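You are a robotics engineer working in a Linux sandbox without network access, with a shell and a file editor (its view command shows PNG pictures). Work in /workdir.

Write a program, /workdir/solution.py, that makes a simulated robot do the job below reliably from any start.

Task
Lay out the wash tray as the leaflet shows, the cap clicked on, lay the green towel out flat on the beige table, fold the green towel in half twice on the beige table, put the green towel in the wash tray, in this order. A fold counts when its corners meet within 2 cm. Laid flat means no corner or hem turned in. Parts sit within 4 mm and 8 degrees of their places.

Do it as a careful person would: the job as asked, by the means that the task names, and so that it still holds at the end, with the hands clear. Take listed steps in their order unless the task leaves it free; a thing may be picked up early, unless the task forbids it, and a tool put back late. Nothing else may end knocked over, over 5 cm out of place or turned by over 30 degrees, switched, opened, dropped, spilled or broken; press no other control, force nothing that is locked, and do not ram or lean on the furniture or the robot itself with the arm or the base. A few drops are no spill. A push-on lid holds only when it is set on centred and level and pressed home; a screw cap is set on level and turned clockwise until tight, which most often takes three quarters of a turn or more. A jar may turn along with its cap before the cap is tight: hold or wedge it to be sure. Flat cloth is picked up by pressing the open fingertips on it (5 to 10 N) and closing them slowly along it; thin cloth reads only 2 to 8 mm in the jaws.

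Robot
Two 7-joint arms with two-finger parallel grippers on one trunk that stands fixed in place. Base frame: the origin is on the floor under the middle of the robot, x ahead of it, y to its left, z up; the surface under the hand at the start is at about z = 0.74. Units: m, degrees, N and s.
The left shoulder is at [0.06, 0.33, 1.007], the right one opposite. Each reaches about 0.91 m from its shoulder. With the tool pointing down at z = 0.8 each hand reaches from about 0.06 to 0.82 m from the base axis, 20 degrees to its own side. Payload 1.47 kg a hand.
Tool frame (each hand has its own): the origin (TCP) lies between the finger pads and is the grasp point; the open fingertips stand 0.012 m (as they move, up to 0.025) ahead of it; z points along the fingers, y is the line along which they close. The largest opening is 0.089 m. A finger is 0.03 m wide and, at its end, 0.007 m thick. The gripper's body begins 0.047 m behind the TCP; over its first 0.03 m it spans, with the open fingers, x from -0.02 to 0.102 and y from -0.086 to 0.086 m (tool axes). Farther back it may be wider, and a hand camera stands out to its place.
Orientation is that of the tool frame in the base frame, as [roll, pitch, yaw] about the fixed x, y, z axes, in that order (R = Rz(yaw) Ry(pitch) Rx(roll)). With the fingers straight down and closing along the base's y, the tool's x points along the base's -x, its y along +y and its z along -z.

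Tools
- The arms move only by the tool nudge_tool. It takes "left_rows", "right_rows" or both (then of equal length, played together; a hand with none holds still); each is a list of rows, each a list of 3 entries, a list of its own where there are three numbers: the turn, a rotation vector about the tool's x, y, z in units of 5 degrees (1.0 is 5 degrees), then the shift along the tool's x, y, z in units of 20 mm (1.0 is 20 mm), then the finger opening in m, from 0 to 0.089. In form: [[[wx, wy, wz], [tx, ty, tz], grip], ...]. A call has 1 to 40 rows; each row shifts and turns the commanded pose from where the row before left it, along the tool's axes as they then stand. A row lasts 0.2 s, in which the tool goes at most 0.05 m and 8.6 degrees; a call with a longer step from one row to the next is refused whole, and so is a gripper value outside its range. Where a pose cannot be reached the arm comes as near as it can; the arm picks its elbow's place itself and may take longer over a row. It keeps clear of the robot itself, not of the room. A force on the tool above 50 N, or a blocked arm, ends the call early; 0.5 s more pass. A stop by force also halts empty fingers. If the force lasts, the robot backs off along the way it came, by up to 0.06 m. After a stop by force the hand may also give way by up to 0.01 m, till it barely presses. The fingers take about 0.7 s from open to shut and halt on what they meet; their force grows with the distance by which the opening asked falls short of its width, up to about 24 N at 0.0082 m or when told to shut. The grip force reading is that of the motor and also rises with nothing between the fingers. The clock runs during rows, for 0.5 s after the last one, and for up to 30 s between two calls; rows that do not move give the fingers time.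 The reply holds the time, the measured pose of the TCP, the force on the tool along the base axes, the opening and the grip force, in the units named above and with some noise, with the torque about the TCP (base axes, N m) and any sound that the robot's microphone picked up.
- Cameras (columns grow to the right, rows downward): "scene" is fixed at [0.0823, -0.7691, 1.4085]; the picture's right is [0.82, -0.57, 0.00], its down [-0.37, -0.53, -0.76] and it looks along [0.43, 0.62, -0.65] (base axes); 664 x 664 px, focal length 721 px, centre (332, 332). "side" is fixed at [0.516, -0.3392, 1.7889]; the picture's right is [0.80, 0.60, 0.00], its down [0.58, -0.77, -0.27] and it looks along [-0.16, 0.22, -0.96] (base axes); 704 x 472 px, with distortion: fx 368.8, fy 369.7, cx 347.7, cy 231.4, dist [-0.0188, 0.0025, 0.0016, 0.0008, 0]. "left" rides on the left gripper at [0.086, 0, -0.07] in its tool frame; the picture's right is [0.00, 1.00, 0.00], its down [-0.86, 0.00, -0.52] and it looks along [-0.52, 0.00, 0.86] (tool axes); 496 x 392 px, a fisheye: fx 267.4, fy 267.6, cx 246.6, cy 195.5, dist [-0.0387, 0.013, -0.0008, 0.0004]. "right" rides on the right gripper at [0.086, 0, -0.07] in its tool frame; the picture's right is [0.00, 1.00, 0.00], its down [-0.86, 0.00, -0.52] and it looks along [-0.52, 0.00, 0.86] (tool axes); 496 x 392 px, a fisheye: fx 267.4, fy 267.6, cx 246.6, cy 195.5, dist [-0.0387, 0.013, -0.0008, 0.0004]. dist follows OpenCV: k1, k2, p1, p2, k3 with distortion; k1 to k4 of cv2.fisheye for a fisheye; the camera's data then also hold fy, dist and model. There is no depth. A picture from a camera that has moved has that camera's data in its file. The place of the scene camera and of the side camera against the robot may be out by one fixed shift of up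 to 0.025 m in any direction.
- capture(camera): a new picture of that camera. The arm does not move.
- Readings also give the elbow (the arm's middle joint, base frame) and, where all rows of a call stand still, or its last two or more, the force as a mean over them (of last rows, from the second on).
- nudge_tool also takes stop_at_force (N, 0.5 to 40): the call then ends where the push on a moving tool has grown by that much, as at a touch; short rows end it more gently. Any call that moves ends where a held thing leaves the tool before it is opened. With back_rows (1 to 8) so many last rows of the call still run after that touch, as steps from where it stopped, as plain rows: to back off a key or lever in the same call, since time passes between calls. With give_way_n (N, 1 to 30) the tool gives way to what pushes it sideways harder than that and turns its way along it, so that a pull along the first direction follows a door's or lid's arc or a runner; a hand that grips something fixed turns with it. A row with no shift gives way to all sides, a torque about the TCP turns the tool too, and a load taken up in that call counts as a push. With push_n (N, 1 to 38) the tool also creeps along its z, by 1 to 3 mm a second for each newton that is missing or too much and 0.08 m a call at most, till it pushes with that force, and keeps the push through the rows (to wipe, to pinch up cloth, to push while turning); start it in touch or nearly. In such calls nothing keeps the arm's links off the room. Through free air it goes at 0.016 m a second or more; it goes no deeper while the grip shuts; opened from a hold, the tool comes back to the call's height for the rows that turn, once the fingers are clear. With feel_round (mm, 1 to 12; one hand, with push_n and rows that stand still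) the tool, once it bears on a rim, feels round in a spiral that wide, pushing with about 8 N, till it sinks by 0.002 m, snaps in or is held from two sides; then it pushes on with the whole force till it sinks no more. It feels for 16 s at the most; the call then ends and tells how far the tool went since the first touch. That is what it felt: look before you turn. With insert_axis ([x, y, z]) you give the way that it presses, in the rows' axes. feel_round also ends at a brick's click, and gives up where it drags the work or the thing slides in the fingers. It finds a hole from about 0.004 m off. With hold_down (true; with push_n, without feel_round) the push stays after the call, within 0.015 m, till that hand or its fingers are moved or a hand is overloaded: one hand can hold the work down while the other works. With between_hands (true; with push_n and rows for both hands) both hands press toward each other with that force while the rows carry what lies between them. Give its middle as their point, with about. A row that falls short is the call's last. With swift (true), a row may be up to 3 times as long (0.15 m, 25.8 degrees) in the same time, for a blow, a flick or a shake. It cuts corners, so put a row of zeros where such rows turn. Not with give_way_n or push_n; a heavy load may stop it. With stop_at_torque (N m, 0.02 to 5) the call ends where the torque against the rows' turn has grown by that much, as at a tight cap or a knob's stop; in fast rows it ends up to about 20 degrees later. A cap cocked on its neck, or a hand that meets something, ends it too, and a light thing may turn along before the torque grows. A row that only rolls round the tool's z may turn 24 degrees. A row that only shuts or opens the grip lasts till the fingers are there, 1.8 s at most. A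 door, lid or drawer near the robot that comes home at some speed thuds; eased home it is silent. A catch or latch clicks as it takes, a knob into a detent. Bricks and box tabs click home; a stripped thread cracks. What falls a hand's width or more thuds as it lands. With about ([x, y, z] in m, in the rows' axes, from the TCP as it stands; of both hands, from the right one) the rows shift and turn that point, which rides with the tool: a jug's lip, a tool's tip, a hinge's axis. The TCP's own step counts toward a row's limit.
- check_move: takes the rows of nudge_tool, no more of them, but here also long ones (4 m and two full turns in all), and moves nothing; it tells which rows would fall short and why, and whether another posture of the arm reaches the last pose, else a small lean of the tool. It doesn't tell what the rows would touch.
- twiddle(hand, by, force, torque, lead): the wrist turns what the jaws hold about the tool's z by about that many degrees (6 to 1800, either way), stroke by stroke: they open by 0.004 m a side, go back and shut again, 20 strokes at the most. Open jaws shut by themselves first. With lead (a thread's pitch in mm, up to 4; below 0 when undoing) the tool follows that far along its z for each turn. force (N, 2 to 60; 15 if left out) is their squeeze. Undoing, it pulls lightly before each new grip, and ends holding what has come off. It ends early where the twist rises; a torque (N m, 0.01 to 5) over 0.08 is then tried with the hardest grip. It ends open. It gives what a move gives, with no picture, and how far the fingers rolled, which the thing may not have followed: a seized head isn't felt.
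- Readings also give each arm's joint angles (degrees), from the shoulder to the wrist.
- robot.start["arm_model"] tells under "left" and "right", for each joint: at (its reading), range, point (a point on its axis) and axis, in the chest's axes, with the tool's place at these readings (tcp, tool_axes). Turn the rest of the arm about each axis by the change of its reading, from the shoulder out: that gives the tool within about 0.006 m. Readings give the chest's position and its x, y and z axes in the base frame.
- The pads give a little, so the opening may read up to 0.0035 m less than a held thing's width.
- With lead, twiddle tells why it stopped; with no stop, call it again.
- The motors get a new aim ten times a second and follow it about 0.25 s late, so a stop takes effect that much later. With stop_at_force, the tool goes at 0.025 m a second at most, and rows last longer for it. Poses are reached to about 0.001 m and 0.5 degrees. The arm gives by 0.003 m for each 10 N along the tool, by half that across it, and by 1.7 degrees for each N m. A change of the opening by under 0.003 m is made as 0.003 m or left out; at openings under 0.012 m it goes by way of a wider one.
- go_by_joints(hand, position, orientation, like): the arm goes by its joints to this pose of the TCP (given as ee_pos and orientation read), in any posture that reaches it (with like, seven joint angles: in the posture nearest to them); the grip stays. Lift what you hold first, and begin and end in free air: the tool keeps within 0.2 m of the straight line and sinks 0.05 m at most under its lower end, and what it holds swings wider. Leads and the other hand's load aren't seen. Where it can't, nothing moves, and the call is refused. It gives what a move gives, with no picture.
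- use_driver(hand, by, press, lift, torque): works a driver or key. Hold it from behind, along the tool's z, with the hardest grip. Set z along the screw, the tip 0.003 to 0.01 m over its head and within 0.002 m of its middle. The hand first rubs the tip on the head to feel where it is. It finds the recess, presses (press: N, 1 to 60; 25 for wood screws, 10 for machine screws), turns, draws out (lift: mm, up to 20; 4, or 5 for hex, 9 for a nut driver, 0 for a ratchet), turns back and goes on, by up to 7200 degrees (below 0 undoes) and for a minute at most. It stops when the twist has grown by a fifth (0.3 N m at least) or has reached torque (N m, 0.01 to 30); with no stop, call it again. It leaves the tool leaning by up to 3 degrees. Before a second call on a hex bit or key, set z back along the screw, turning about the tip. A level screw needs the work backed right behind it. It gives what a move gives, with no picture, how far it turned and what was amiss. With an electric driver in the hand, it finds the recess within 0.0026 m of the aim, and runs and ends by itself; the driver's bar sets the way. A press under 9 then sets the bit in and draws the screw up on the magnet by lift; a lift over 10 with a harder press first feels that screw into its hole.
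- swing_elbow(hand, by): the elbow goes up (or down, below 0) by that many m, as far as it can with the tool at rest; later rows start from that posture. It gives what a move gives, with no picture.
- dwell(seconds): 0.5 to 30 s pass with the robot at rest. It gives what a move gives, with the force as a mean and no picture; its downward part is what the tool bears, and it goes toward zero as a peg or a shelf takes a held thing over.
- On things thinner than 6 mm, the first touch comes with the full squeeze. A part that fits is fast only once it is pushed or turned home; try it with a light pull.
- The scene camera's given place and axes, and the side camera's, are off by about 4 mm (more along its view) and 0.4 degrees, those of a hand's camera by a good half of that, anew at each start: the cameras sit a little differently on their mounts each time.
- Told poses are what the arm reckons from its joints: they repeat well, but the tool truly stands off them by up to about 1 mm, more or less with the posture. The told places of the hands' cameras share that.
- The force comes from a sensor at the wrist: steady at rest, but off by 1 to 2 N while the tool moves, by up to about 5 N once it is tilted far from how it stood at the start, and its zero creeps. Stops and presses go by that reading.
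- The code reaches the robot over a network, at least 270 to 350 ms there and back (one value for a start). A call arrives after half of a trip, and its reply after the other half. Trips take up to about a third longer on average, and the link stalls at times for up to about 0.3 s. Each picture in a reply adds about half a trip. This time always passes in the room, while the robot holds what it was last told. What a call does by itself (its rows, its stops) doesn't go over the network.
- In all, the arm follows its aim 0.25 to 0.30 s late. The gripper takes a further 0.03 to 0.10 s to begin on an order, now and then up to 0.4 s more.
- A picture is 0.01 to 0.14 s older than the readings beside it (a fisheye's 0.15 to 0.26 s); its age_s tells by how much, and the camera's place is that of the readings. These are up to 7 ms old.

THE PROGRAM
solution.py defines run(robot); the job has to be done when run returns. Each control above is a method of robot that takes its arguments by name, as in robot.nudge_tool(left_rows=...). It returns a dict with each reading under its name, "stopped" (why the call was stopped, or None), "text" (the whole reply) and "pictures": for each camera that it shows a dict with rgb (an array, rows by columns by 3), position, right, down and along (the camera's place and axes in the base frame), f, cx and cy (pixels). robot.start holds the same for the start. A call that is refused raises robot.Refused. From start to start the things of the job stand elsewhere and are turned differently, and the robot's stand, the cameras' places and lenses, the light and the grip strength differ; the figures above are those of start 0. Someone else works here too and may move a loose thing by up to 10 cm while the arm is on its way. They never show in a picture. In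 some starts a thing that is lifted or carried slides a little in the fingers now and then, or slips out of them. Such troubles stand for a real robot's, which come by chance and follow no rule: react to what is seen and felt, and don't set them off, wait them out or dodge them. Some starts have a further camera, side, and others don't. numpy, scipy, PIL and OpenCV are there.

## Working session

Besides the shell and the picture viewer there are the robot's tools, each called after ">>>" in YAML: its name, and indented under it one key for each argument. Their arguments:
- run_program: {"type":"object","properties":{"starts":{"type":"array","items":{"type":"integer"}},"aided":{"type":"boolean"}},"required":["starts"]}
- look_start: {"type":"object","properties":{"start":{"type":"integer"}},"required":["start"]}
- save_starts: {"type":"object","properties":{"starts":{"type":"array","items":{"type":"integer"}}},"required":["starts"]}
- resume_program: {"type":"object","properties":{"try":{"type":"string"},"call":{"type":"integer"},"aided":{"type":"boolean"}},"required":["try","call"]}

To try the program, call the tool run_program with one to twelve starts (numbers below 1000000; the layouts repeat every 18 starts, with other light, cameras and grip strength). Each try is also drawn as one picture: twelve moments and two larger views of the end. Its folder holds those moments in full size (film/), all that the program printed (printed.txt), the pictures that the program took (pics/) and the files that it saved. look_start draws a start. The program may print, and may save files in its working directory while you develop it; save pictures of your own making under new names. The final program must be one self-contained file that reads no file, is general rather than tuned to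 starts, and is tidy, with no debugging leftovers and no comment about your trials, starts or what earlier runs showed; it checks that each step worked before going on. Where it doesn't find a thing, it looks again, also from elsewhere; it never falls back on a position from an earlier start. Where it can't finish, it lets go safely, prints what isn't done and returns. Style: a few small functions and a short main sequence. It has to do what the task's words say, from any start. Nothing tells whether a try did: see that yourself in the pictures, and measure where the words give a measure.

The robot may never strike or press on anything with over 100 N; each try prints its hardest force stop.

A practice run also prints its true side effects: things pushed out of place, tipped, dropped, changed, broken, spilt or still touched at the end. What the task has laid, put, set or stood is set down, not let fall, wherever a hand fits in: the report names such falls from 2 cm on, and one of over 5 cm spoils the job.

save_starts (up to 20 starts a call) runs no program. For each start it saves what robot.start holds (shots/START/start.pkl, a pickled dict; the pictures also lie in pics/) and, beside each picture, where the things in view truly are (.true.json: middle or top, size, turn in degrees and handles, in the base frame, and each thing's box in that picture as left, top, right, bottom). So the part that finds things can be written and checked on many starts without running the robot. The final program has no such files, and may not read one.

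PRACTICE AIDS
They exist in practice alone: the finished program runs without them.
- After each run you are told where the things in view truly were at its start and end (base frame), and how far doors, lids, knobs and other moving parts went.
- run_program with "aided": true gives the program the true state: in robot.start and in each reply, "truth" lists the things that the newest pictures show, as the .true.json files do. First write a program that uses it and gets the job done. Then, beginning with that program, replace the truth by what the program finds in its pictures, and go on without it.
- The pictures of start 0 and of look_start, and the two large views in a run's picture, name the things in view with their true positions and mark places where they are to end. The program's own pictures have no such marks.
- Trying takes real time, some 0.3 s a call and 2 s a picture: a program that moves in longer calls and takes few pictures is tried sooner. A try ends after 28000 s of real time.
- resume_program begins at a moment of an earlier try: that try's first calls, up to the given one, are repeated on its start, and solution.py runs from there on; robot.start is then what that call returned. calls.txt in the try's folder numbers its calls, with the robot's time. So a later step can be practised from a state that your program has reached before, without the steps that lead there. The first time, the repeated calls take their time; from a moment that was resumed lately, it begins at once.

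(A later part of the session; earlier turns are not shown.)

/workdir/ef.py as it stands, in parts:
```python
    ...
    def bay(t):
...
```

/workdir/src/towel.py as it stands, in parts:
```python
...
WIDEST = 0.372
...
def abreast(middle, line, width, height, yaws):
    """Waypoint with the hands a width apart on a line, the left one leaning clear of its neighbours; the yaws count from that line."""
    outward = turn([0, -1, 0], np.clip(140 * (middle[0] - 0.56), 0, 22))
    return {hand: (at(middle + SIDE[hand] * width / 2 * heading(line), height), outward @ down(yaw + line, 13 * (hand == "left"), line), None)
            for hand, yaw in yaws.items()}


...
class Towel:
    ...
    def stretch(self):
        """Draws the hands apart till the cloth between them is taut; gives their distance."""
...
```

```bash
cd /workdir && cat src/towel.py
```

```text
# ---------------------------------------------------------------- handling the towel

PLY = 0.0065
WIDEST = 0.372
# for so many layers: how much cloth a pinch takes in, and the least thickness of a sound one
PINCHES = {1: (0.046, 0.0036), 2: (0.047, 0.0059), 4: (0.076, 0.0135)}
# ways to keep clear of things beside a corner: how far in to pinch, and how far to lean the wrist inward
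DODGES = ((0, 0), (0.005, 0), (0.005, 5), (0.008, 9), (0.02, 0), (0.02, 9), (0.03, 0))
# a fold's path: the share of the way, and the height as a share of half the way
ARC = ((0.03, 0.3), (0.17, 0.68), (0.35, 0.9), (0.5, 0.97), (0.65, 0.8), (0.8, 0.5), (0.92, 0.22), (1, 0))
# letting one or two layers go, so that the rear finger rolls their pleat out forward: the shift, the rise and the opening
WIPES = {1: ((0.028, 0.002, 0.06), (0.042, 0.008, 0.06), (0.062, 0.016, 0.06)), 2: ((0.016, 0, 0.04), (0.026, 0.008, 0.04), (0.04, 0.018, 0.036))}


def across(tip, first, keep=np.zeros(2)):
    """Ways to pinch across a tip: a cost, the yaw and ever wider pinches. The finger toward keep stays put."""
    sizes = ((0.02, 0.04), (0.029, 0.052), (0.038, 0.068), (0.052, 0.068), (0.065, 0.068))[first:]
    for deeper, skew, flip in itertools.product(range(4), (0, 35, -35), (0, 180)):
        yaw = tip.out + skew + flip
        shift = 0.012 * heading(yaw + 90) * np.sign(heading(yaw + 90) @ keep)
        yield 36 * deeper + abs(skew), yaw, [(tip.inside(depth), down(yaw), gap, shift) for depth, gap in sizes[deeper:deeper + 3]]


def along(hand, edge, out, layers, inward=np.zeros(2), margin=0.005):
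    """Ways to pinch along a hem: the outer finger, held lower, sweeps all layers against the inner one."""
    gaps = np.minimum(PINCHES[layers][0] + margin + np.array([0, 0.014]), OPEN)
    yaws = sorted(bearing(out) + np.array([90, -90]), key=lambda yaw: -heading(yaw) @ [-1, SIDE[hand]])
    for (inset, lean), yaw in itertools.product(DODGES, yaws):
        axes = turn([-inward[1], inward[0], 0], lean) @ down(yaw, -3 * layers, bearing(out))
        spot = edge + inset * inward + margin * out - 0.025 * axes[:2, 2]
        yield 1500 * inset + lean, yaw, [(spot - out * gap / 2, axes, gap, out * (0.003 - gap / 2)) for gap in gaps]


def abreast(middle, line, width, height, yaws):
    """Waypoint with the hands a width apart on a line, the left one leaning clear of its neighbours; the yaws count from that line."""
    outward = turn([0, -1, 0], np.clip(140 * (middle[0] - 0.56), 0, 22))
    return {hand: (at(middle + SIDE[hand] * width / 2 * heading(line), height), outward @ down(yaw + line, 13 * (hand == "left"), line), None)
            for hand, yaw in yaws.items()}


def close_to(tip, places, reach):
    return any(np.linalg.norm(tip.end - place) < reach for place in places)


def poses_of(hand, waypoints):
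    return [point[hand][:2] for point in waypoints]


class Towel:
    """Spreads the towel on the free strip of table to the left of the tray."""

    def __init__(self, bench, things):
        self.bench, self.origin, self.pinched, self.tree = bench, bench.tray[:2], {}, None
        self.last, self.tails, self.missed = [], [], []
        self.near, self.middle = max(self.origin[0] - 0.135, 0.29), self.origin[1] + 0.375
        x, y = (bench.clutter[:, :2] - self.origin).T
        border = np.mgrid[-0.19:0.21:0.006, 0.616:0.617, 0:0.061:0.006].reshape(3, -1).T + at(self.origin, 0)
        self.things = np.vstack([bench.clutter[(x > 0.21) | (y > 0.606)], border, things])

    def see(self, hand="right", y=0.0, height=0.34):
        bench = self.bench
        bench.travel(hand, at([self.near + 0.07, self.middle + y], height), down(180, 17, 0), OPEN)
        view = bench.look(hand)
        tray, agreement = fit(TRAY, bench.tray, [view])
        if hand == "right" and agreement > 0.4 and np.linalg.norm(tray[:2] - bench.tray[:2]) > 0.005:
            note("tray moved", tray - bench.tray, agreement)
            bench.tray = tray
        rim = [bench.in_tray(*point, DECK) for step in np.arange(-0.15, 0.151, 0.004)
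               for point in ((step, -0.142), (step, 0.144), (-0.15, step), (0.062, step))]
        self.tree = cKDTree(np.vstack([self.things, rim]))
        return Outline(view, self.origin)

    def overlook(self):
        """The towel's outline, seen from over the strip or else from further to the right or left."""
        self.bench.park("left")
        for y in (0.0, -0.2, -0.35, 0.1):
            outline = self.see(y=y)
            report(self, "see", outline)
            if outline.tips and outline.centre[1] > self.middle + y - 0.2:
                return outline
        raise Failed("the towel was not found")

    def clear_way(self, hand, poses, gap):
        """The room that a hand has along some poses, or -1 if the arm cannot follow them."""
        roll = None
        for place, axes in poses:
            joints = self.bench.model[hand].solve(place, axes, margin=5.0)
            if joints is None or roll is not None and abs(joints[6] - roll) > 130:
                return -1.0
            roll = joints[6]
        return room(self.tree, poses, gap)

    def choose(self, hand, ways, path):
        """The cheapest of some ways to pinch after which the hand can follow path(yaw, spot, axes), or None."""
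        best = None
        for cost, yaw, pinches in ways:
            if best and best[0] <= cost:
                break
            spot, axes, gap, shift = pinches[0]
            free = self.clear_way(hand, [(at(spot, 0.03), axes)] + path(yaw, spot + shift, axes), gap)
            cost += 8000 * max(0.012 - free, 0)
            if free > 0 and (best is None or cost < best[0]):
                best = cost, yaw, pinches
        return best

    def holds(self, hands):
        return all(self.bench.gap(hand) > 0.0015 and self.bench.grip[hand] < 0.001 for hand in hands)

    def pinch(self, hand, pinches, thickness=0.0):
        """Presses the open fingertips on the cloth and closes them along it, till they hold it; True if at least that thick."""
        bench = self.bench
        for spot, axes, gap, shift in pinches:
            if not bench.travel(hand, at(spot, 0.06), axes, gap):
                break
            bench.move(hand, at(spot, 0.015), stop_at_force=5)
            if bench.place(hand)[2] > TABLE + 0.043 and 0.1 < bench.from_tray(spot)[1] < 0.19:
                note("pinch on the rim")
                continue
            bench.move(hand, bench.place(hand) + np.r_[0.85 * shift, 0], grip=0.009, least=int(gap / 0.007), push_n=7)
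            bench.follow([{hand: (bench.place(hand) + np.r_[0.15 * shift, 0.002], None, 0.004)}, {hand: (None, None, 0.0)}])
            if self.holds([hand]) and bench.now[hand + "_grasp_force"] < 12:
                note("pinch weak", bench.gap(hand), bench.now[hand + "_grasp_force"])
                for grip in (bench.gap(hand) + 0.006, 0.0):
                    bench.move(hand, grip=grip)
            self.pinched[hand] = gap, np.r_[shift, 0] @ axes[:, 1]
            note("pinch", hand, gap, bench.gap(hand), bench.now[hand + "_grasp_force"], bench.place(hand)[2] - TABLE)
            if self.holds([hand]):
                return bench.gap(hand) > thickness
        return False

    def release(self, hands):
        """Opens the hands the way they closed, which draws the pleats out again, and lifts them."""
        bench = self.bench
        ends = {hand: bench.place(hand) - self.pinched[hand][1] * bench.axes(hand)[:, 1] * [1, 1, 0] for hand in hands}
        self.last = [end[:2] for end in ends.values()]
        bench.follow([{hand: (end, None, self.pinched[hand][0]) for hand, end in ends.items()}], least=6)
        bench.follow([{hand: (at(end, height), None, None) for hand, end in ends.items()} for height in (0.09, 0.27)], speed=0.22)

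    def put_down(self):
        """Lays down whatever a hand still holds and lets go."""
        bench = self.bench
        holding = [hand for hand in SIDE if self.holds([hand])]
        for hand in set(SIDE) - set(holding):
            if bench.grip[hand] < 0.02:
                bench.move(hand, grip=0.04)
        if len(holding) == 1:
            hand = holding[0]
            bench.park(OTHER[hand])
            height = bench.place(hand)[2] - TABLE
            goal = [self.near + 0.12, self.middle + SIDE[hand] * 0.13] if height > 0.06 else bench.place(hand)
            bench.follow([{hand: (at(goal, level), None, None)} for level in (height, min(height, 0.05))])
        elif holding:
            bench.follow([{hand: (at(bench.place(hand), 0.05), None, None) for hand in holding}])
        if holding:
            self.release(holding)

    def lift_path(self, ends, way, yaws):
        """Waypoints that lift both hands from their ends and square them up over where the lay begins."""
        middle, between = (ends["left"] + ends["right"])[:2] / 2, (ends["left"] - ends["right"])[:2]
        top, line, width = np.array([self.near + 0.135 - 0.11 * way, self.middle]), bearing(between), np.linalg.norm(between)
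        return [abreast(middle + share * (top - middle), line + share * wrap(90 - line), width, height, yaws)
                for share, height in ((0, 0.13), (0.33, 0.23), (0.67, 0.29), (1, 0.32))]

    def lay_path(self, way, width, yaws, swing=0.0):
        """Waypoints that brush the hanging towel onto the table and draw it out, away from the robot if way is 1."""
        y, hang = self.middle + np.clip(0.5 * (width - 0.356), 0, 0.007), 0.66 if width > 0.385 else 1.0
        return [abreast(np.array([self.near + 0.135 + way * (0.095 - left), y]), 90, min(width, WIDEST + wider), 0.032 + hang * rise, yaws)
                for left, rise, wider in ((0.26 + swing, 0.273, 0.07), (0.22 + 0.8 * swing, 0.243, 0.07), (0.14 + 0.35 * swing, 0.178, 0.04),
                                          (0.08, 0.093, 0.01), (0.025, 0.023, 0), (0, 0, 0))]

    def stretch(self):
        """Draws the hands apart till the cloth between them is taut; gives their distance."""
        bench = self.bench
        for _ in range(3):
            middle = (bench.place("left") + bench.place("right")) / 2
            bench.follow([{hand: (middle + [0, SIDE[hand] * 0.23, 0], None, None) for hand in SIDE}], speed=0.025, stop_at_force=2.5)
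            bench.now = bench.robot.dwell(seconds=0.5)
            width = np.linalg.norm(bench.place("left") - bench.place("right"))
            if (bench.force("right") - bench.force("left"))[1] > 2 or width > 0.45:
                break
        note("span", width)
        return width

    def lay(self, way, yaws):
        """Lifts the towel by both hands, pulls it taut and draws it out on the table."""
        bench = self.bench
        if bench.follow(self.lift_path({hand: bench.place(hand) for hand in SIDE}, way, yaws), speed=0.16) and self.holds(SIDE):
            width = self.stretch() - 0.005
            for slack, swing in itertools.product(np.arange(0, 0.17, 0.01), (0.06, 0.04, 0.02, 0)):
                path = self.lay_path(way, width - slack, yaws, swing)
                if all(self.clear_way(hand, poses_of(hand, path), 0.04) > 0.002 for hand in SIDE):
                    note("lay", way, width - slack, swing)
                    if self.holds(SIDE) and bench.follow(path[:1], speed=0.1) and bench.follow(path[1:], speed=0.18):
                        self.release(list(SIDE))
                    break

    def edge_ways(self, hand, tip, other, out):
        """Ways to take a tip at the end of an edge: along the hem if it is a square corner, else across it."""
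        inward = unit(other.place - tip.place)
        if not (60 < tip.angle < 115 and tip.aim(other) < 25 and tip.blunt < 0.012):
            return across(tip, int(tip.angle > 60), inward)
        hem, side = sorted(tip.sides, key=lambda side: -side @ inward)
        return along(hand, tip.place + hem * (0.02 + 0.035 * max(side @ inward, 0)), out, 1, hem, 0.0)

    def lay_by(self, outline, pair):
        """Lays the towel out by two tips, keeping its face up; False if the hands cannot do that."""
        plans = []
        for tips in (dict(zip(SIDE, pair)), dict(zip(SIDE, pair[::-1]))):
            ends = {hand: tip.end for hand, tip in tips.items()}
            line = bearing(ends["left"] - ends["right"])
            way = np.sign((outline.centre - ends["left"]) @ heading(line + 90))
            if abs(wrap(90 - line)) < 100:
                grips = {hand: self.choose(hand, self.edge_ways(hand, tips[hand], tips[OTHER[hand]], way * heading(line - 90)),
                                           lambda yaw, *_: poses_of(hand, self.lift_path(ends, way, {hand: yaw - line})[1::2]
                                                                + self.lay_path(way, 0.36, {hand: yaw - line}))) for hand in SIDE}
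                if all(grips.values()):
                    plans.append((grips["left"][0] + grips["right"][0] + abs(wrap(90 - line)), way, line, grips))
        note("lay_by", [tip.end - self.origin for tip in pair], [plan[:3] for plan in plans])
        if not plans:
            return False
        _, way, line, grips = min(plans, key=lambda plan: plan[0])
        if all(self.pinch(hand, grips[hand][2]) for hand in ("right", "left")):
            self.lay(way, {hand: grips[hand][1] - line for hand in SIDE})
        return True

    def trail_path(self, hand, tip, yaw):
        """Poses that lift a pinched tip till the towel hangs free, and trail it out toward the hand's own side."""
        side, x = SIDE[hand], self.near + 0.04
        spin = wrap(side * 90 - tip.out)
        start, end = np.array([x, self.middle - side * 0.155]), np.array([x, self.middle + side * 0.185])
        return [(at(place, height), down(yaw + share * spin, lean, -side * 90)) for place, height, share, lean in (
            (tip.end, 0.15, 0, 0), (0.7 * tip.end + 0.3 * start, 0.27, 0.33, 0), (0.4 * tip.end + 0.6 * start, 0.36, 0.67, 20),
            (start, 0.44, 1, 38), (start, 0.52, 1, 48), ((start + end) / 2, 0.35, 1, 24), (end, 0.2, 1, 0))]

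    def trail(self, outline):
        """Trails the towel out by its likeliest corner; gives the hand that holds it and that hand's yaw, or None."""
        def whole_path(yaw, *_):
            laid = {hand: yaw + wrap(SIDE[hand] * 90 - tip.out) - 90}
            return self.trail_path(hand, tip, yaw) + poses_of(hand, self.lay_path(1, WIDEST, laid) + self.lay_path(-1, WIDEST, laid))

        for tip in sorted(outline.tips, key=self.doubt):
            for hand in ("right", "left") if self.was_tail(tip) else SIDE:
                grip = self.choose(hand, across(tip, int(tip.angle > 80)), whole_path)
                if grip:
                    note("open_out", hand, tip.end - self.origin, tip.angle, grip[:2])
                    self.bench.park(OTHER[hand])
                    path = [{hand: (*pose, None)} for pose in self.trail_path(hand, tip, grip[1])]
                    held = self.pinch(hand, grip[2]) and self.bench.follow(path, speed=0.16) and self.holds([hand])
                    self.missed = [] if held else self.missed + [tip.end]
                    return held and (hand, grip[1] + wrap(SIDE[hand] * 90 - tip.out))
        raise Failed("the towel is out of reach")

    def open_out(self, hand, yaw):
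        """Takes the tail of the trailed towel too, if it has come to its full length, and lays it out between the two hands."""
        other = OTHER[hand]
        outline = self.see(other, SIDE[other] * 0.15, 0.25)
        tell(self, "TRAIL")
        if outline.tips:
            tail = min(outline.tips, key=lambda tip: SIDE[hand] * tip.end[1])
            self.tails.append(tail.end)
            note("tail", tail.end - self.origin, tail.angle, tail.out, outline.stripe_slant(), np.linalg.norm(tail.end - self.bench.place(hand)[:2]))
            if np.linalg.norm(tail.end - self.bench.place(hand)[:2]) > 0.335 - 0.018 * len(self.tails):
                spin, way = np.clip(wrap(SIDE[other] * 90 - tail.out), -45, 45), outline.stripe_slant()
                take = self.choose(other, across(tail, int(tail.angle > 60)),
                                   lambda yaw, *_: poses_of(other, self.lay_path(way, WIDEST, {other: yaw + spin - 90})))
                if take and self.pinch(other, take[2]):
                    self.tails = []
                    self.lay(way, {hand: yaw - 90, other: take[1] + spin - 90})

    def was_held(self, tip):
        return close_to(tip, self.last, 0.07)

    def was_tail(self, tip):
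        return close_to(tip, self.tails[-1:], 0.04)

    def doubt(self, tip):
        """How poor a choice a tip is to trail the towel by."""
        return tip.angle + 80 * self.was_held(tip) - 80 * self.was_tail(tip) + 300 * close_to(tip, self.missed[-2:], 0.025)

    def flat_corners(self, outline):
        """The corners if the towel lies flat and well inside the strip."""
        corners = outline.corners(0)
        if corners:
            x, y = self.bench.from_tray(np.vstack(list(corners.values())))
            return corners if x.min() > -0.18 and 0.17 < y.min() and y.max() < 0.595 else None

    def spread(self, outline, force=False):
        """Works the towel till it lies flat, at least once if forced; gives its corners."""
        best, stalls = (0.6 * SHORT * LONG, 1) if force else (0.0, 0)
        for _ in range(40):
            if not force and self.flat_corners(outline):
                return self.flat_corners(outline)
            force, stalls, best = False, (stalls + 1) * (outline.area < best + 0.003), max(best, outline.area)
            pairs = sorted(outline.long_edges(), key=lambda pair: pair[0] + 2 * (stalls > 0) * all(map(self.was_held, pair[1:])))
            pairs = (pairs if stalls < 4 else []) + (outline.diagonals() if stalls < 2 else [])
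            if not any(self.lay_by(outline, pair[1:]) for pair in pairs):
                best, held = 0.0, self.trail(outline)
                if held:
                    self.open_out(*held)
            self.put_down()
            outline = self.overlook()
        raise Failed("the towel is not laid out flat")

    def fold_path(self, edge, target, layers, yaw, start, axes):
        """Poses that carry a pinch near an edge up over the crease and down to its mirror image near the target."""
        out = unit(edge - target)
        depth = (edge - start) @ out
        aside = np.clip(edge - start - depth * out, -0.02, 0.02) * (layers == 1)
        end = start + target - edge + out * (2 * depth + 0.003 * layers - 0.0015) + 0.2 * aside
        return [(at(start + share * (end - start), 0.025 + PLY * (2 * layers + 1) * share + rise * np.linalg.norm(end - start) / 2),
                 axes if share < 0.1 else down(yaw)) for share, rise in ARC]

    def drift(self, hand, corner):
        """How far a corner has been pulled since it was seen, as that hand's camera shows it."""
        shifts = [tip.place - corner for tip in Outline(self.bench.look(hand), self.origin).tips]
        note("drift", hand, corner - self.origin, sorted(shifts, key=np.linalg.norm)[:1])
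        return min((shift for shift in shifts if np.linalg.norm(shift) < 0.03), key=np.linalg.norm, default=np.zeros(2))

    def fold(self, jobs, layers, watched=()):
        """Takes each hand's point of a hem over to its point of the opposite hem, following the watched corners there."""
        bench, out = self.bench, unit(sum(edge - target for edge, target in jobs.values()))
        middle = np.mean([edge for edge, _ in jobs.values()], 0)
        grips = {hand: self.choose(hand, along(hand, edge, out, layers, unit(middle - edge)),
                                   lambda *grip: self.fold_path(edge, target, layers, *grip)) for hand, (edge, target) in jobs.items()}
        note("fold", {hand: grip and grip[:2] for hand, grip in grips.items()})
        if not all(grips.values()) or not all(self.pinch(hand, grips[hand][2], PINCHES[layers][1]) for hand in jobs):
            return self.put_down()
        starts = {hand: (grips[hand][1], (bench.place(hand) + 0.025 * bench.axes(hand)[:, 2])[:2], bench.axes(hand)) for hand in jobs}
        paths = {hand: self.fold_path(*jobs[hand], layers, *starts[hand]) for hand in jobs}
        tell(self, "PINCHED")
        bench.follow([{hand: (*paths[hand][k], None) for hand in jobs} for k in range(4)], speed=0.1)
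        for hand, corner in watched:
            edge, target = jobs[hand]
            paths[hand] = self.fold_path(edge, target + self.drift(hand, corner), layers, *starts[hand])
        tell(self, "TOP")
        bench.follow([{hand: (*paths[hand][k], None) for hand in jobs} for k in range(4, len(ARC))], speed=0.1)
        tell(self, "ARC")
        for shift, rise, gap in WIPES[layers]:
            bench.follow([{hand: (path[-1][0] + np.r_[-shift * out, rise], None, gap) for hand, path in paths.items()}], speed=0.06, least=2)
            tell(self, "WIPE")
        bench.follow([{hand: (bench.place(hand) + 0.16 * UP, None, None) for hand in jobs}])

    def fold_lengthwise(self, corners):
        """Folds the far hem onto the near one, a little to the left: the second fold pushes this layer out at the right."""
        left = unit(np.sum(corners["left"] - corners["right"], 0))
        self.fold({hand: (corners[hand][1] + inset * left, corners[hand][0] + inset * left + aim)
                   for hand, inset, aim in (("right", 0.023, [0, 0.012]), ("left", -0.022, [-0.004, 0.003]))},
                  1, [(hand, corners[hand][0]) for hand in SIDE])

    def fold_crosswise(self, corners):
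        self.bench.park("right")
        self.fold({"left": tuple([0.55, 0.45] @ corners[hand] for hand in ("right", "left"))}, 2)

    def stow(self, corners):
        """Takes the folded towel by its crease and draws it over the rim into the tray's bay."""
        bench, crease = self.bench, corners["right"].mean(0)
        out = unit(crease - corners["left"].mean(0))
        spin = wrap(bench.tray[3] - 90 - bearing(out))

        def path(yaw, *_):
            way = ((np.clip(bench.from_tray(crease)[1] - 0.11, 0.09, 0.27), 0.13), (0.08, 0.13), (0.02, 0.08), (-0.022, 0.046))
            return [(at(crease - 0.06 * out, 0.06), down(yaw))] + [(bench.in_tray(-0.048, y, height), down(yaw + spin)) for y, height in way]

        grip = self.choose("right", along("right", crease, out, 4), path)
        note("stow", grip and grip[:2])
        if grip and self.pinch("right", grip[2], PINCHES[4][1]):
            tell(self, "PINCHED")
            bench.follow([{"right": (*pose, None)} for pose in path(grip[1])], speed=0.11)
        self.put_down()

    def in_bay(self):
        """Whether the towel lies in the tray's bay, folded twice."""
        bench = self.bench
        bench.travel("right", bench.in_tray(-0.09, 0.05, 0.27), down(180, 17, 0), OPEN)
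        outline = Outline(bench.look("right"), self.origin, 0.02)
        report(self, "bay", outline)
        if not outline.corners(3):
            return False
        x, y = bench.from_tray(outline.ring)
        note("in bay", x.min(), x.max(), y.min(), y.max())
        return np.abs(x + 0.044).max() < 0.105 and np.abs(y).max() < 0.143

    def advance(self, step, corners, folds):
        """Repeats a step while the towel stays as it was; gives its corners once it shows one more fold, else None."""
        for _ in range(3):
            step(corners)
            outline = self.overlook()
            if outline.corners(folds + 1):
                return outline.corners(folds + 1)
            corners = outline.corners(folds)
            if not corners:
                return None

    def finish(self):
        """Spreads, folds and stows the towel, beginning anew where a step has gone wrong."""
        for attempt in range(TUNE.get("attempts", 5)):
            corners = self.spread(self.overlook(), force=attempt > 0)
            corners = self.advance(self.fold_lengthwise, corners, 0)
            corners = corners and self.advance(self.fold_crosswise, corners, 1)
            for _ in range(3):
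                if corners and self.bench.from_tray(corners["right"])[1].min() > 0.2:
                    self.stow(corners)
                    if self.in_bay():
                        return
                    corners = self.overlook().corners(2)
        raise Failed("the towel is not folded twice and in the tray")
```

```bash
cd /workdir && cat src/main.py && cat final.py && cat mk.sh && wc -l src/*.py
```

```text
def run(robot):
    bench = Bench(robot)
    try:
        bench.measure_tray()
        layout = Layout(bench)
        for part in layout.parts:
            layout.put(part)
        Towel(bench, layout.solids()).finish()
    except (Failed, robot.Refused) as reason:
        print(f"The job is not finished: {reason}.")
    bench.retire()
"""Builds the final solution.py from src/, without the development aids."""
import re, subprocess
text = ''.join(open(f'/workdir/src/{f}.py').read() for f in 'head motion cam shapes room parts outline towel main'.split())
text = '\n'.join(l for l in text.split('\n') if not re.match(r'\s*(note|tell|report)\(', l))
while 'TUNE.get(' in text:
    a = text.index('TUNE.get('); i = a + 9; depth = 0; comma = None
    while depth or text[i] != ')':
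        depth += (text[i] in '([{') - (text[i] in ')]}')
        if text[i] == ',' and not depth and comma is None: comma = i
        i += 1
    text = text[:a] + text[comma + 1:i].strip() + text[i + 1:]
text = re.sub(r'\n{4,}', '\n\n\n', text).rstrip() + '\n'
open('/workdir/solution.py', 'w').write(text)
compile(text, 'solution.py', 'exec'); print(len(text.split('\n')), 'lines')
#!/bin/bash
cd /workdir; ./build.sh src/{head,motion,cam,shapes,room,parts,outline,towel,main,dev}.py keys.py tw.py ${1:-ef.py}
  191 src/cam.py
   38 src/dev.py
   22 src/head.py
   11 src/main.py
  160 src/motion.py
  109 src/outline.py
  298 src/parts.py
  161 src/room.py
    8 src/shapes.py
  408 src/towel.py
  200 src/towel_old.py
 1606 total
```

```bash
cd /workdir && python3 - <<'E'
import re
p='src/towel.py'
s=open(p).read()
old=s[s.index('        y, hang = self.middle + np.clip(0.5 * (width - 0.356)'):s.index('    def stretch(self):')]
new='''        y, hang = self.middle + np.clip(0.5 * (width - 0.356), 0, 0.007), 0.66 if width > 0.385 else 1.0
        path = []
        for left, rise, wider in ((0.26 + swing, 0.273, 0.07), (0.22 + 0.8 * swing, 0.243, 0.07), (0.14 + 0.35 * swing, 0.178, 0.04),
                                  (0.08, 0.093, 0.01), (0.025, 0.023, 0), (0, 0, 0)):
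            span = min(width, WIDEST + wider)
            middle = np.array([self.near + 0.135 + way * (0.095 - left), y - max(span - WIDEST, 0) / 2])
            path.append(abreast(middle, 90, span, 0.032 + hang * rise, yaws))
        return path

'''
s=s.replace(old,new)
s=s.replace('''"""Takes the folded towel by its crease and draws it over the rim into the tray's bay."""''','''"""Takes the folded towel by its crease, draws it over the rim into the bay, and squares its layers against the wall behind."""''')
s=s.replace('''(0.02, 0.08), (-0.022, 0.046))''','''(0.02, 0.08), (-0.022, 0.046), (0.009, 0.047))''')
s=s.replace('''np.abs(y).max() < 0.143''','''np.abs(y).max() < 0.15''')
open(p,'w').write(s)
E
cat src/outline.py; cat eh_t.py; cat ef.py; cat src/dev.py
```

```text
# ---------------------------------------------------------------- the towel in pictures

SHORT, LONG = 0.270, 0.397
CELL = 0.002
# the least and the greatest depth, length and share of the whole area: flat, after each fold, and stowed
SIZES = [((0.260, 0.292), (0.380, 0.418), (1.0, 1.1)), ((0.122, 0.158), (0.380, 0.425), (0.5, 0.59)),
         ((0.122, 0.165), (0.185, 0.235), (0.26, 0.33)), ((0.105, 0.165), (0.160, 0.235), (0.215, 0.33))]


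class Tip:
    """A corner of the towel's outline: its place, the ways of its two sides, and the bearing it points at."""

    def __init__(self, ring, index):
        self.end, self.sides, anchors = ring[index], [], []
        for way in (1, -1):
            points = ring[(index + way * np.arange(6, 28)) % len(ring)]
            side = np.linalg.svd(points - points.mean(0))[2][0]
            self.sides.append(side * np.sign(side @ (points.mean(0) - self.end)))
            anchors.append(points.mean(0))
        self.angle = np.degrees(np.arccos(np.clip(self.sides[0] @ self.sides[1], -1, 1)))
        self.out = bearing(-self.sides[0] - self.sides[1])
        meeting = anchors[0] + self.sides[0] * np.linalg.lstsq(np.c_[self.sides[0], -self.sides[1]], anchors[1] - anchors[0], rcond=None)[0][0]
        self.blunt = np.linalg.norm(meeting - self.end)
        self.place = meeting if self.blunt < 0.007 else self.end

    def inside(self, depth):
        return self.end - depth * np.clip(90 / self.angle, 0.9, 1.15) * heading(self.out)

    def aim(self, other):
        """How many degrees its nearer side points past another tip."""
        return min(abs(wrap(bearing(other.place - self.place) - bearing(side))) for side in self.sides)


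class Outline:
    """The towel's outline in a view, laid onto the table round the origin."""

    def __init__(self, view, origin, height=0.004):
        self.grid = np.moveaxis(np.mgrid[-0.26:0.32:CELL, -0.2:0.68:CELL], 0, -1) + origin
        pixels = view.pixels(np.dstack([self.grid, np.full(self.grid.shape[:2], TABLE + height)]))
        green, white = (np.uint8(sample(view.mask(name), pixels) > 0.5) for name in ("green", "white"))
        green = cv2.morphologyEx(green, cv2.MORPH_OPEN, np.ones((3, 3)))
        self.stripe = white & cv2.dilate(green, np.ones((17, 17)))
        mask = cv2.morphologyEx(green | self.stripe, cv2.MORPH_CLOSE, np.ones((5, 5)))
        contours = cv2.findContours(mask, cv2.RETR_EXTERNAL, cv2.CHAIN_APPROX_NONE)[0]
        contour = max(contours, key=cv2.contourArea, default=np.zeros((1, 1, 2), np.int32))
        self.mask = cv2.drawContours(np.zeros_like(mask), [contour], 0, 1, -1)
        self.area, self.tips = self.mask.sum() * CELL ** 2, []
        if self.area > 0.003:
            self.centre = self.grid[self.mask > 0].mean(0)
            self.shade = sample(view.tint[..., 2], pixels)
            self.find_tips(self.grid[contour[:, 0, 1], contour[:, 0, 0]])

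    def find_tips(self, points):
        points = ndimage.gaussian_filter1d(points, 1.0, axis=0, mode="wrap")
        run = np.r_[0, np.cumsum(np.linalg.norm(np.diff(points, axis=0), axis=1))]
        self.ring = ring = np.stack([np.interp(np.arange(0, run[-1], CELL), run, c) for c in points.T], 1)
        before, after = ring - np.roll(ring, 14, 0), np.roll(ring, -14, 0) - ring
        bend = wrap(bearing(after.T) - bearing(before.T))
        bend *= np.sign(bend.sum())
        peaks = np.flatnonzero((bend > 40) & (bend == ndimage.maximum_filter1d(bend, 31, mode="wrap")))
        self.tips = [Tip(ring, index) for index in peaks]

    def creases(self):
        """How strongly light and shade vary on the cloth; a flat towel is even."""
        plain = cv2.erode(self.mask & ~cv2.dilate(self.stripe, np.ones((5, 5))), np.ones((5, 5))).astype(np.float32)
        fine, coarse = (cv2.GaussianBlur(self.shade * plain, (0, 0), size) / (cv2.GaussianBlur(plain, (0, 0), size) + 1e-6) for size in (1.5, 8))
        return np.abs(fine - coarse) * plain

    def stripe_slant(self):
        """1 if the stripe runs from near right to far left, -1 if the other way."""
        points = self.grid[(self.stripe & self.mask) > 0]
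        return -1 if len(points) > 30 and np.cov(points.T)[0, 1] < 0 else 1

    def long_edges(self):
        """Pairs of tips that look like the ends of a long edge lying on top, where the stripe ends midway, each with its doubt."""
        pairs, stripe = [], self.grid[(self.stripe & self.mask) > 0]
        for a, b in itertools.combinations(self.tips, 2):
            length = np.linalg.norm(a.place - b.place)
            doubts = sorted(abs(p.angle - 90) / 20 + p.aim(q) / 12 + p.blunt / 0.01 for p, q in ((a, b), (b, a)))
            aside = 0.0
            if len(stripe) > 30:
                offsets = stripe - (a.place + b.place) / 2
                over = np.percentile(offsets @ heading(bearing(a.place - b.place) + 90), [2, 98])
                aside = max(np.linalg.norm(offsets, axis=1).min(), min(-over[0], over[1]) - 0.01)
            depth = np.abs((self.ring - a.place) @ heading(bearing(a.place - b.place) + 90)).max()
            likely = aside < 0.045 and depth > 0.21 or self.area < 0.65 * SHORT * LONG and depth > 0.19 and length < 0.405
            if 0.32 < length < 0.425 and doubts[0] < 3.5 and max(a.angle, b.angle) < 120 and likely:
                pairs.append((abs(length - LONG) / 0.04 + doubts[0] + 0.3 * doubts[1] + min(aside / 0.02, 4), a, b))
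        return sorted(pairs, key=lambda pair: pair[0])

    def diagonals(self):
        """Pairs of tips that lie as far apart as only opposite corners do."""
        return [(0.0, a, b) for a, b in itertools.combinations(self.tips, 2)
                if np.linalg.norm(a.end - b.end) > 0.39 and self.area < 0.72 * SHORT * LONG and max(a.angle, b.angle) < 100]

    def corners(self, folds):
        """The corner places {hand: [near, far]} if the outline is that of the towel folded so often, across the robot."""
        if len(self.tips) < 4:
            return None
        skew = wrap(cv2.minAreaRect(self.ring.astype(np.float32))[2], 90)
        tips = [max(self.tips, key=lambda tip: tip.place @ heading(skew + way)) for way in (135, 45, -135, -45)]
        places = np.array([tip.place for tip in tips]).reshape(2, 2, 2)
        sizes = [np.linalg.norm(np.diff(places, axis=axis), axis=2).ravel() for axis in (1, 0)] + [self.area / SHORT / LONG]
        note("corners", folds, round(skew), sizes, [(int(tip.angle), int(tip.blunt * 1000)) for tip in tips])
        sized = all(np.all((low < size) & (size < high)) for size, (low, high) in zip(sizes, SIZES[folds]))
        square = folds or all(tip.blunt < 0.009 and 62 < tip.angle < 108 for tip in tips) and self.creases().max() < 0.1
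        return dict(zip(SIDE, places)) if sized and square and abs(skew) < 20 else None



def run(robot):
    import traceback
    try:
        t = resume(robot); b = t.bench
        t.overlook()
        C = np.array([[[-97, 586], [41, 587]], [[-104, 381], [42, 383]]]) / 1000 + t.origin
        crease = C[1].mean(0)
        out = unit(crease - C[0].mean(0))
        spin = wrap(b.tray[3] - 90 - bearing(out))
        def path(yaw, *_):
            way = WAY
            return [(at(crease - 0.06 * out, 0.06), down(yaw))] + [(b.in_tray(-0.048, y, height), down(yaw + spin)) for y, height in way]
        grip = t.choose("right", along("right", crease, out, 4, margin=MARGIN), path)
        t.pinch("right", grip[2], PINCHES[4][1]); tell(t, 'PINCHED')
        for k, pose in enumerate(path(grip[1])):
            b.follow([{"right": (*pose, None)}], speed=0.11); tell(t, 'P%d' % k)
        t.put_down(); t.in_bay(); views(t)
    except Exception: print(traceback.format_exc())
    print('END real %d' % (time.time() - _T0))
MARGIN = 0.005
WAY = ((0.27, 0.13), (0.08, 0.13), (0.02, 0.08), (-0.022, 0.046))
SCOOP, PUSH = 0, 7
def pinch(self, hand, pinches, thickness=0.0):
    bench = self.bench
    spot, axes, gap, shift = pinches[0]
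    bench.travel(hand, at(spot, 0.06), axes, gap)
    bench.move(hand, at(spot, 0.015), stop_at_force=5)
    way = unit(shift); end = turn([way[1], -way[0], 0], SCOOP) @ axes
    back = 0.025 * (axes[:, 2] - end[:, 2]) * [1, 1, 0]
    bench.move(hand, bench.place(hand) + np.r_[0.85 * shift, 0] + back, end, grip=0.009, least=int(gap / 0.007), push_n=PUSH)
    bench.follow([{hand: (bench.place(hand) + np.r_[0.15 * shift, 0.002], None, 0.004)}, {hand: (None, None, 0.0)}])
    self.pinched[hand] = gap, np.r_[shift, 0] @ axes[:, 1]
    note("pinch", hand, gap, bench.gap(hand), bench.now[hand + "_grasp_force"], bench.place(hand)[2] - TABLE)
Towel.pinch = pinch

def aim(b, hand, eye, target, yaw):
    along_ = unit(target - eye); pitch = np.degrees(np.arccos(-along_[2]))
    axes = down(yaw, pitch - 31.3)
    place = eye - axes @ np.array([0.086, 0, -0.07])
    ok = b.travel(hand, place, axes, OPEN); print('view', ok, mm(place - at(b.tray, 0)), pitch)
    if ok: b.robot.capture(camera=hand)
def views(t):
    b = t.bench; c = b.in_tray(-0.10, 0.10, 0.015)
    for hand, d, yaw in (('right', [0.05, 0.0, 0.16], 180), ('right', [0.0, -0.16, 0.16], 90), ('right', [0.0, 0.12, 0.16], -90)):
        try: aim(b, hand, c + d, c, yaw)
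        except Exception as e: print(e)

VARIANTS = {}
_run = run
def run(robot):
    import traceback
    key = int(sum(robot.start['pictures']['scene']['position']) * 1e4) % 6
    TUNE.update(dict(attempts=3, cycles=0, limit=3400)); TUNE.update(VARIANTS.get(key, {})); print(key, TUNE)
    _m = Bench.measure_tray
    def m(b): _m(b); print('tray', b.tray, b.mount['right'] * 1000)
    Bench.measure_tray = m
    _o = Towel.overlook
    def o(t):
        out = _o(t)
        if time.time() - _T0 > TUNE.get("limit", 3000): raise Failed('dev time limit')
        return out
    Towel.overlook = o
    def rough(o):
        places = np.array([max(o.tips, key=lambda tip: tip.place @ heading(way)).place for way in (135, 45, -135, -45)]).reshape(2, 2, 2)
        return dict(zip(SIDE, places))
    _b = Towel.in_bay
    def bay(t):
        ok = _b(t); print('IN BAY', ok); b = t.bench
        if TUNE.pop('recover', False): return False
        for k in range(TUNE['cycles']):
            if time.time() - _T0 > 2550: break
            c = rough(Outline(b.look('right'), t.origin, 0.02))
            crease = c['right'].mean(0); out = unit(crease - c['left'].mean(0))
            grip = t.choose('right', along('right', crease, out, 4), lambda yaw, _: [])
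            print('stow back')
            if not grip or not t.pinch('right', grip[2]): break
            p = b.place('right')[:2]; x = t.near + 0.07 - t.origin[0]
            way = [at(p, 0.075), at(p - 0.015 * out, 0.145), at(p - 0.03 * out, 0.21)] + [b.in_tray(x, y, h) for y, h in ((0.6, 0.21), (0.595, 0.18), (0.555, 0.135), (0.495, 0.075), (0.448, 0.039))]
            b.follow([{'right': (w, down(grip[1]), None)} for w in way], speed=0.11)
            t.release(['right'])
            t.stow(rough(_o(t))); print('IN BAY', _b(t))
        snap(b); return True
    Towel.in_bay = bay
    try: _run(Spy(robot))
    except Exception: print(traceback.format_exc())
    print('END real %d' % (time.time() - _T0))
# ---- development only
import pickle, time
np.set_printoptions(precision=4, suppress=True, linewidth=200)
_LOG = open('log.txt', 'w')
def print(*a, **k):
    _LOG.write(' '.join(str(x) for x in a) + '\n'); _LOG.flush()
note = print; _T0 = time.time()
class Spy:
    def __init__(s, robot):
        s._r = robot; s.start = robot.start; s.Refused = robot.Refused; s.n = 0; s.truth = {}; s._see(robot.start)
        pickle.dump({a: b for a, b in robot.start.items() if a != 'text'}, open('start.pkl', 'wb'))
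    def _see(s, r):
        for t in r.get('truth') or []:
            key = t['name'] + (' top' if t['name'] == 'wash tray' and 'top' in t else '')
            old = s.truth.get(key); s.truth[key] = t
            if old and t['name'].split()[-1] in ('dish', 'soap', 'scrubber', 'cap', 'tray') + (('bottle',) if 'lotion' in key else ()) and 'centre' in t and (old['centre'], old.get('yaw'), old.get('tilt')) != (t['centre'], t.get('yaw'), t.get('tilt')):
                print('     TRUE', key, t['centre'], t.get('yaw'), t.get('tilt'))
            if key == 'green towel' and (not old or old['own_corners'] != t['own_corners']):
                print('     TRUE towel', t['own_corners'], t['top_z'], t['lies_open'], {k: v for k, v in t.items() if k not in ('name', 'centre', 'corners', 'own_corners', 'top_z', 'lies_open', 'box')} or '')
    def __getattr__(s, name):
        f = getattr(s._r, name)
        def call(**k):
            t0 = time.time()
            try: r = f(**k)
            except s.Refused as e:
                print('   REFUSED', name, str(e)[:200]); raise
            s.n += 1
            if name == 'capture':
                pickle.dump(({a: b for a, b in r.items() if a != 'text'}), open('cap%03d.pkl' % s.n, 'wb'))
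                print('  #%d capture %s real %.0f took %.1f' % (s.n, k['camera'], time.time() - _T0, time.time() - t0))
            elif 't' in r:
                hs = [h for h in SIDE if h + '_rows' in k or k.get('hand') == h]
                o = {a: b for a, b in k.items() if not a.endswith('_rows') and a not in ('hand', 'position', 'orientation', 'like')}
                extra = [l[:170] for l in r['text'].split('\n') if not l.startswith(('t:', 'left_', 'right_', 'chest', 'left joints allow', 'right joints allow', 'truth')) and 'as much as was asked' not in l]
                print('  #%d %.1f (%.1f) %s %s' % (s.n, r['t'], time.time() - t0, name[:5], o or ''), *['%s %s F%s g%.1f/%.0f q%s' % (h[0], r[h + '_ee_pos'], r.get(h + '_mean force', r[h + '_force']), r[h + '_finger_gap'] * 1000, r[h + '_grasp_force'], [int(x) for x in r[h + '_joint angles']]) for h in hs], 'STOP' if r['stopped'] else '', *extra)
            s._see(r)
            return r
        return call
```

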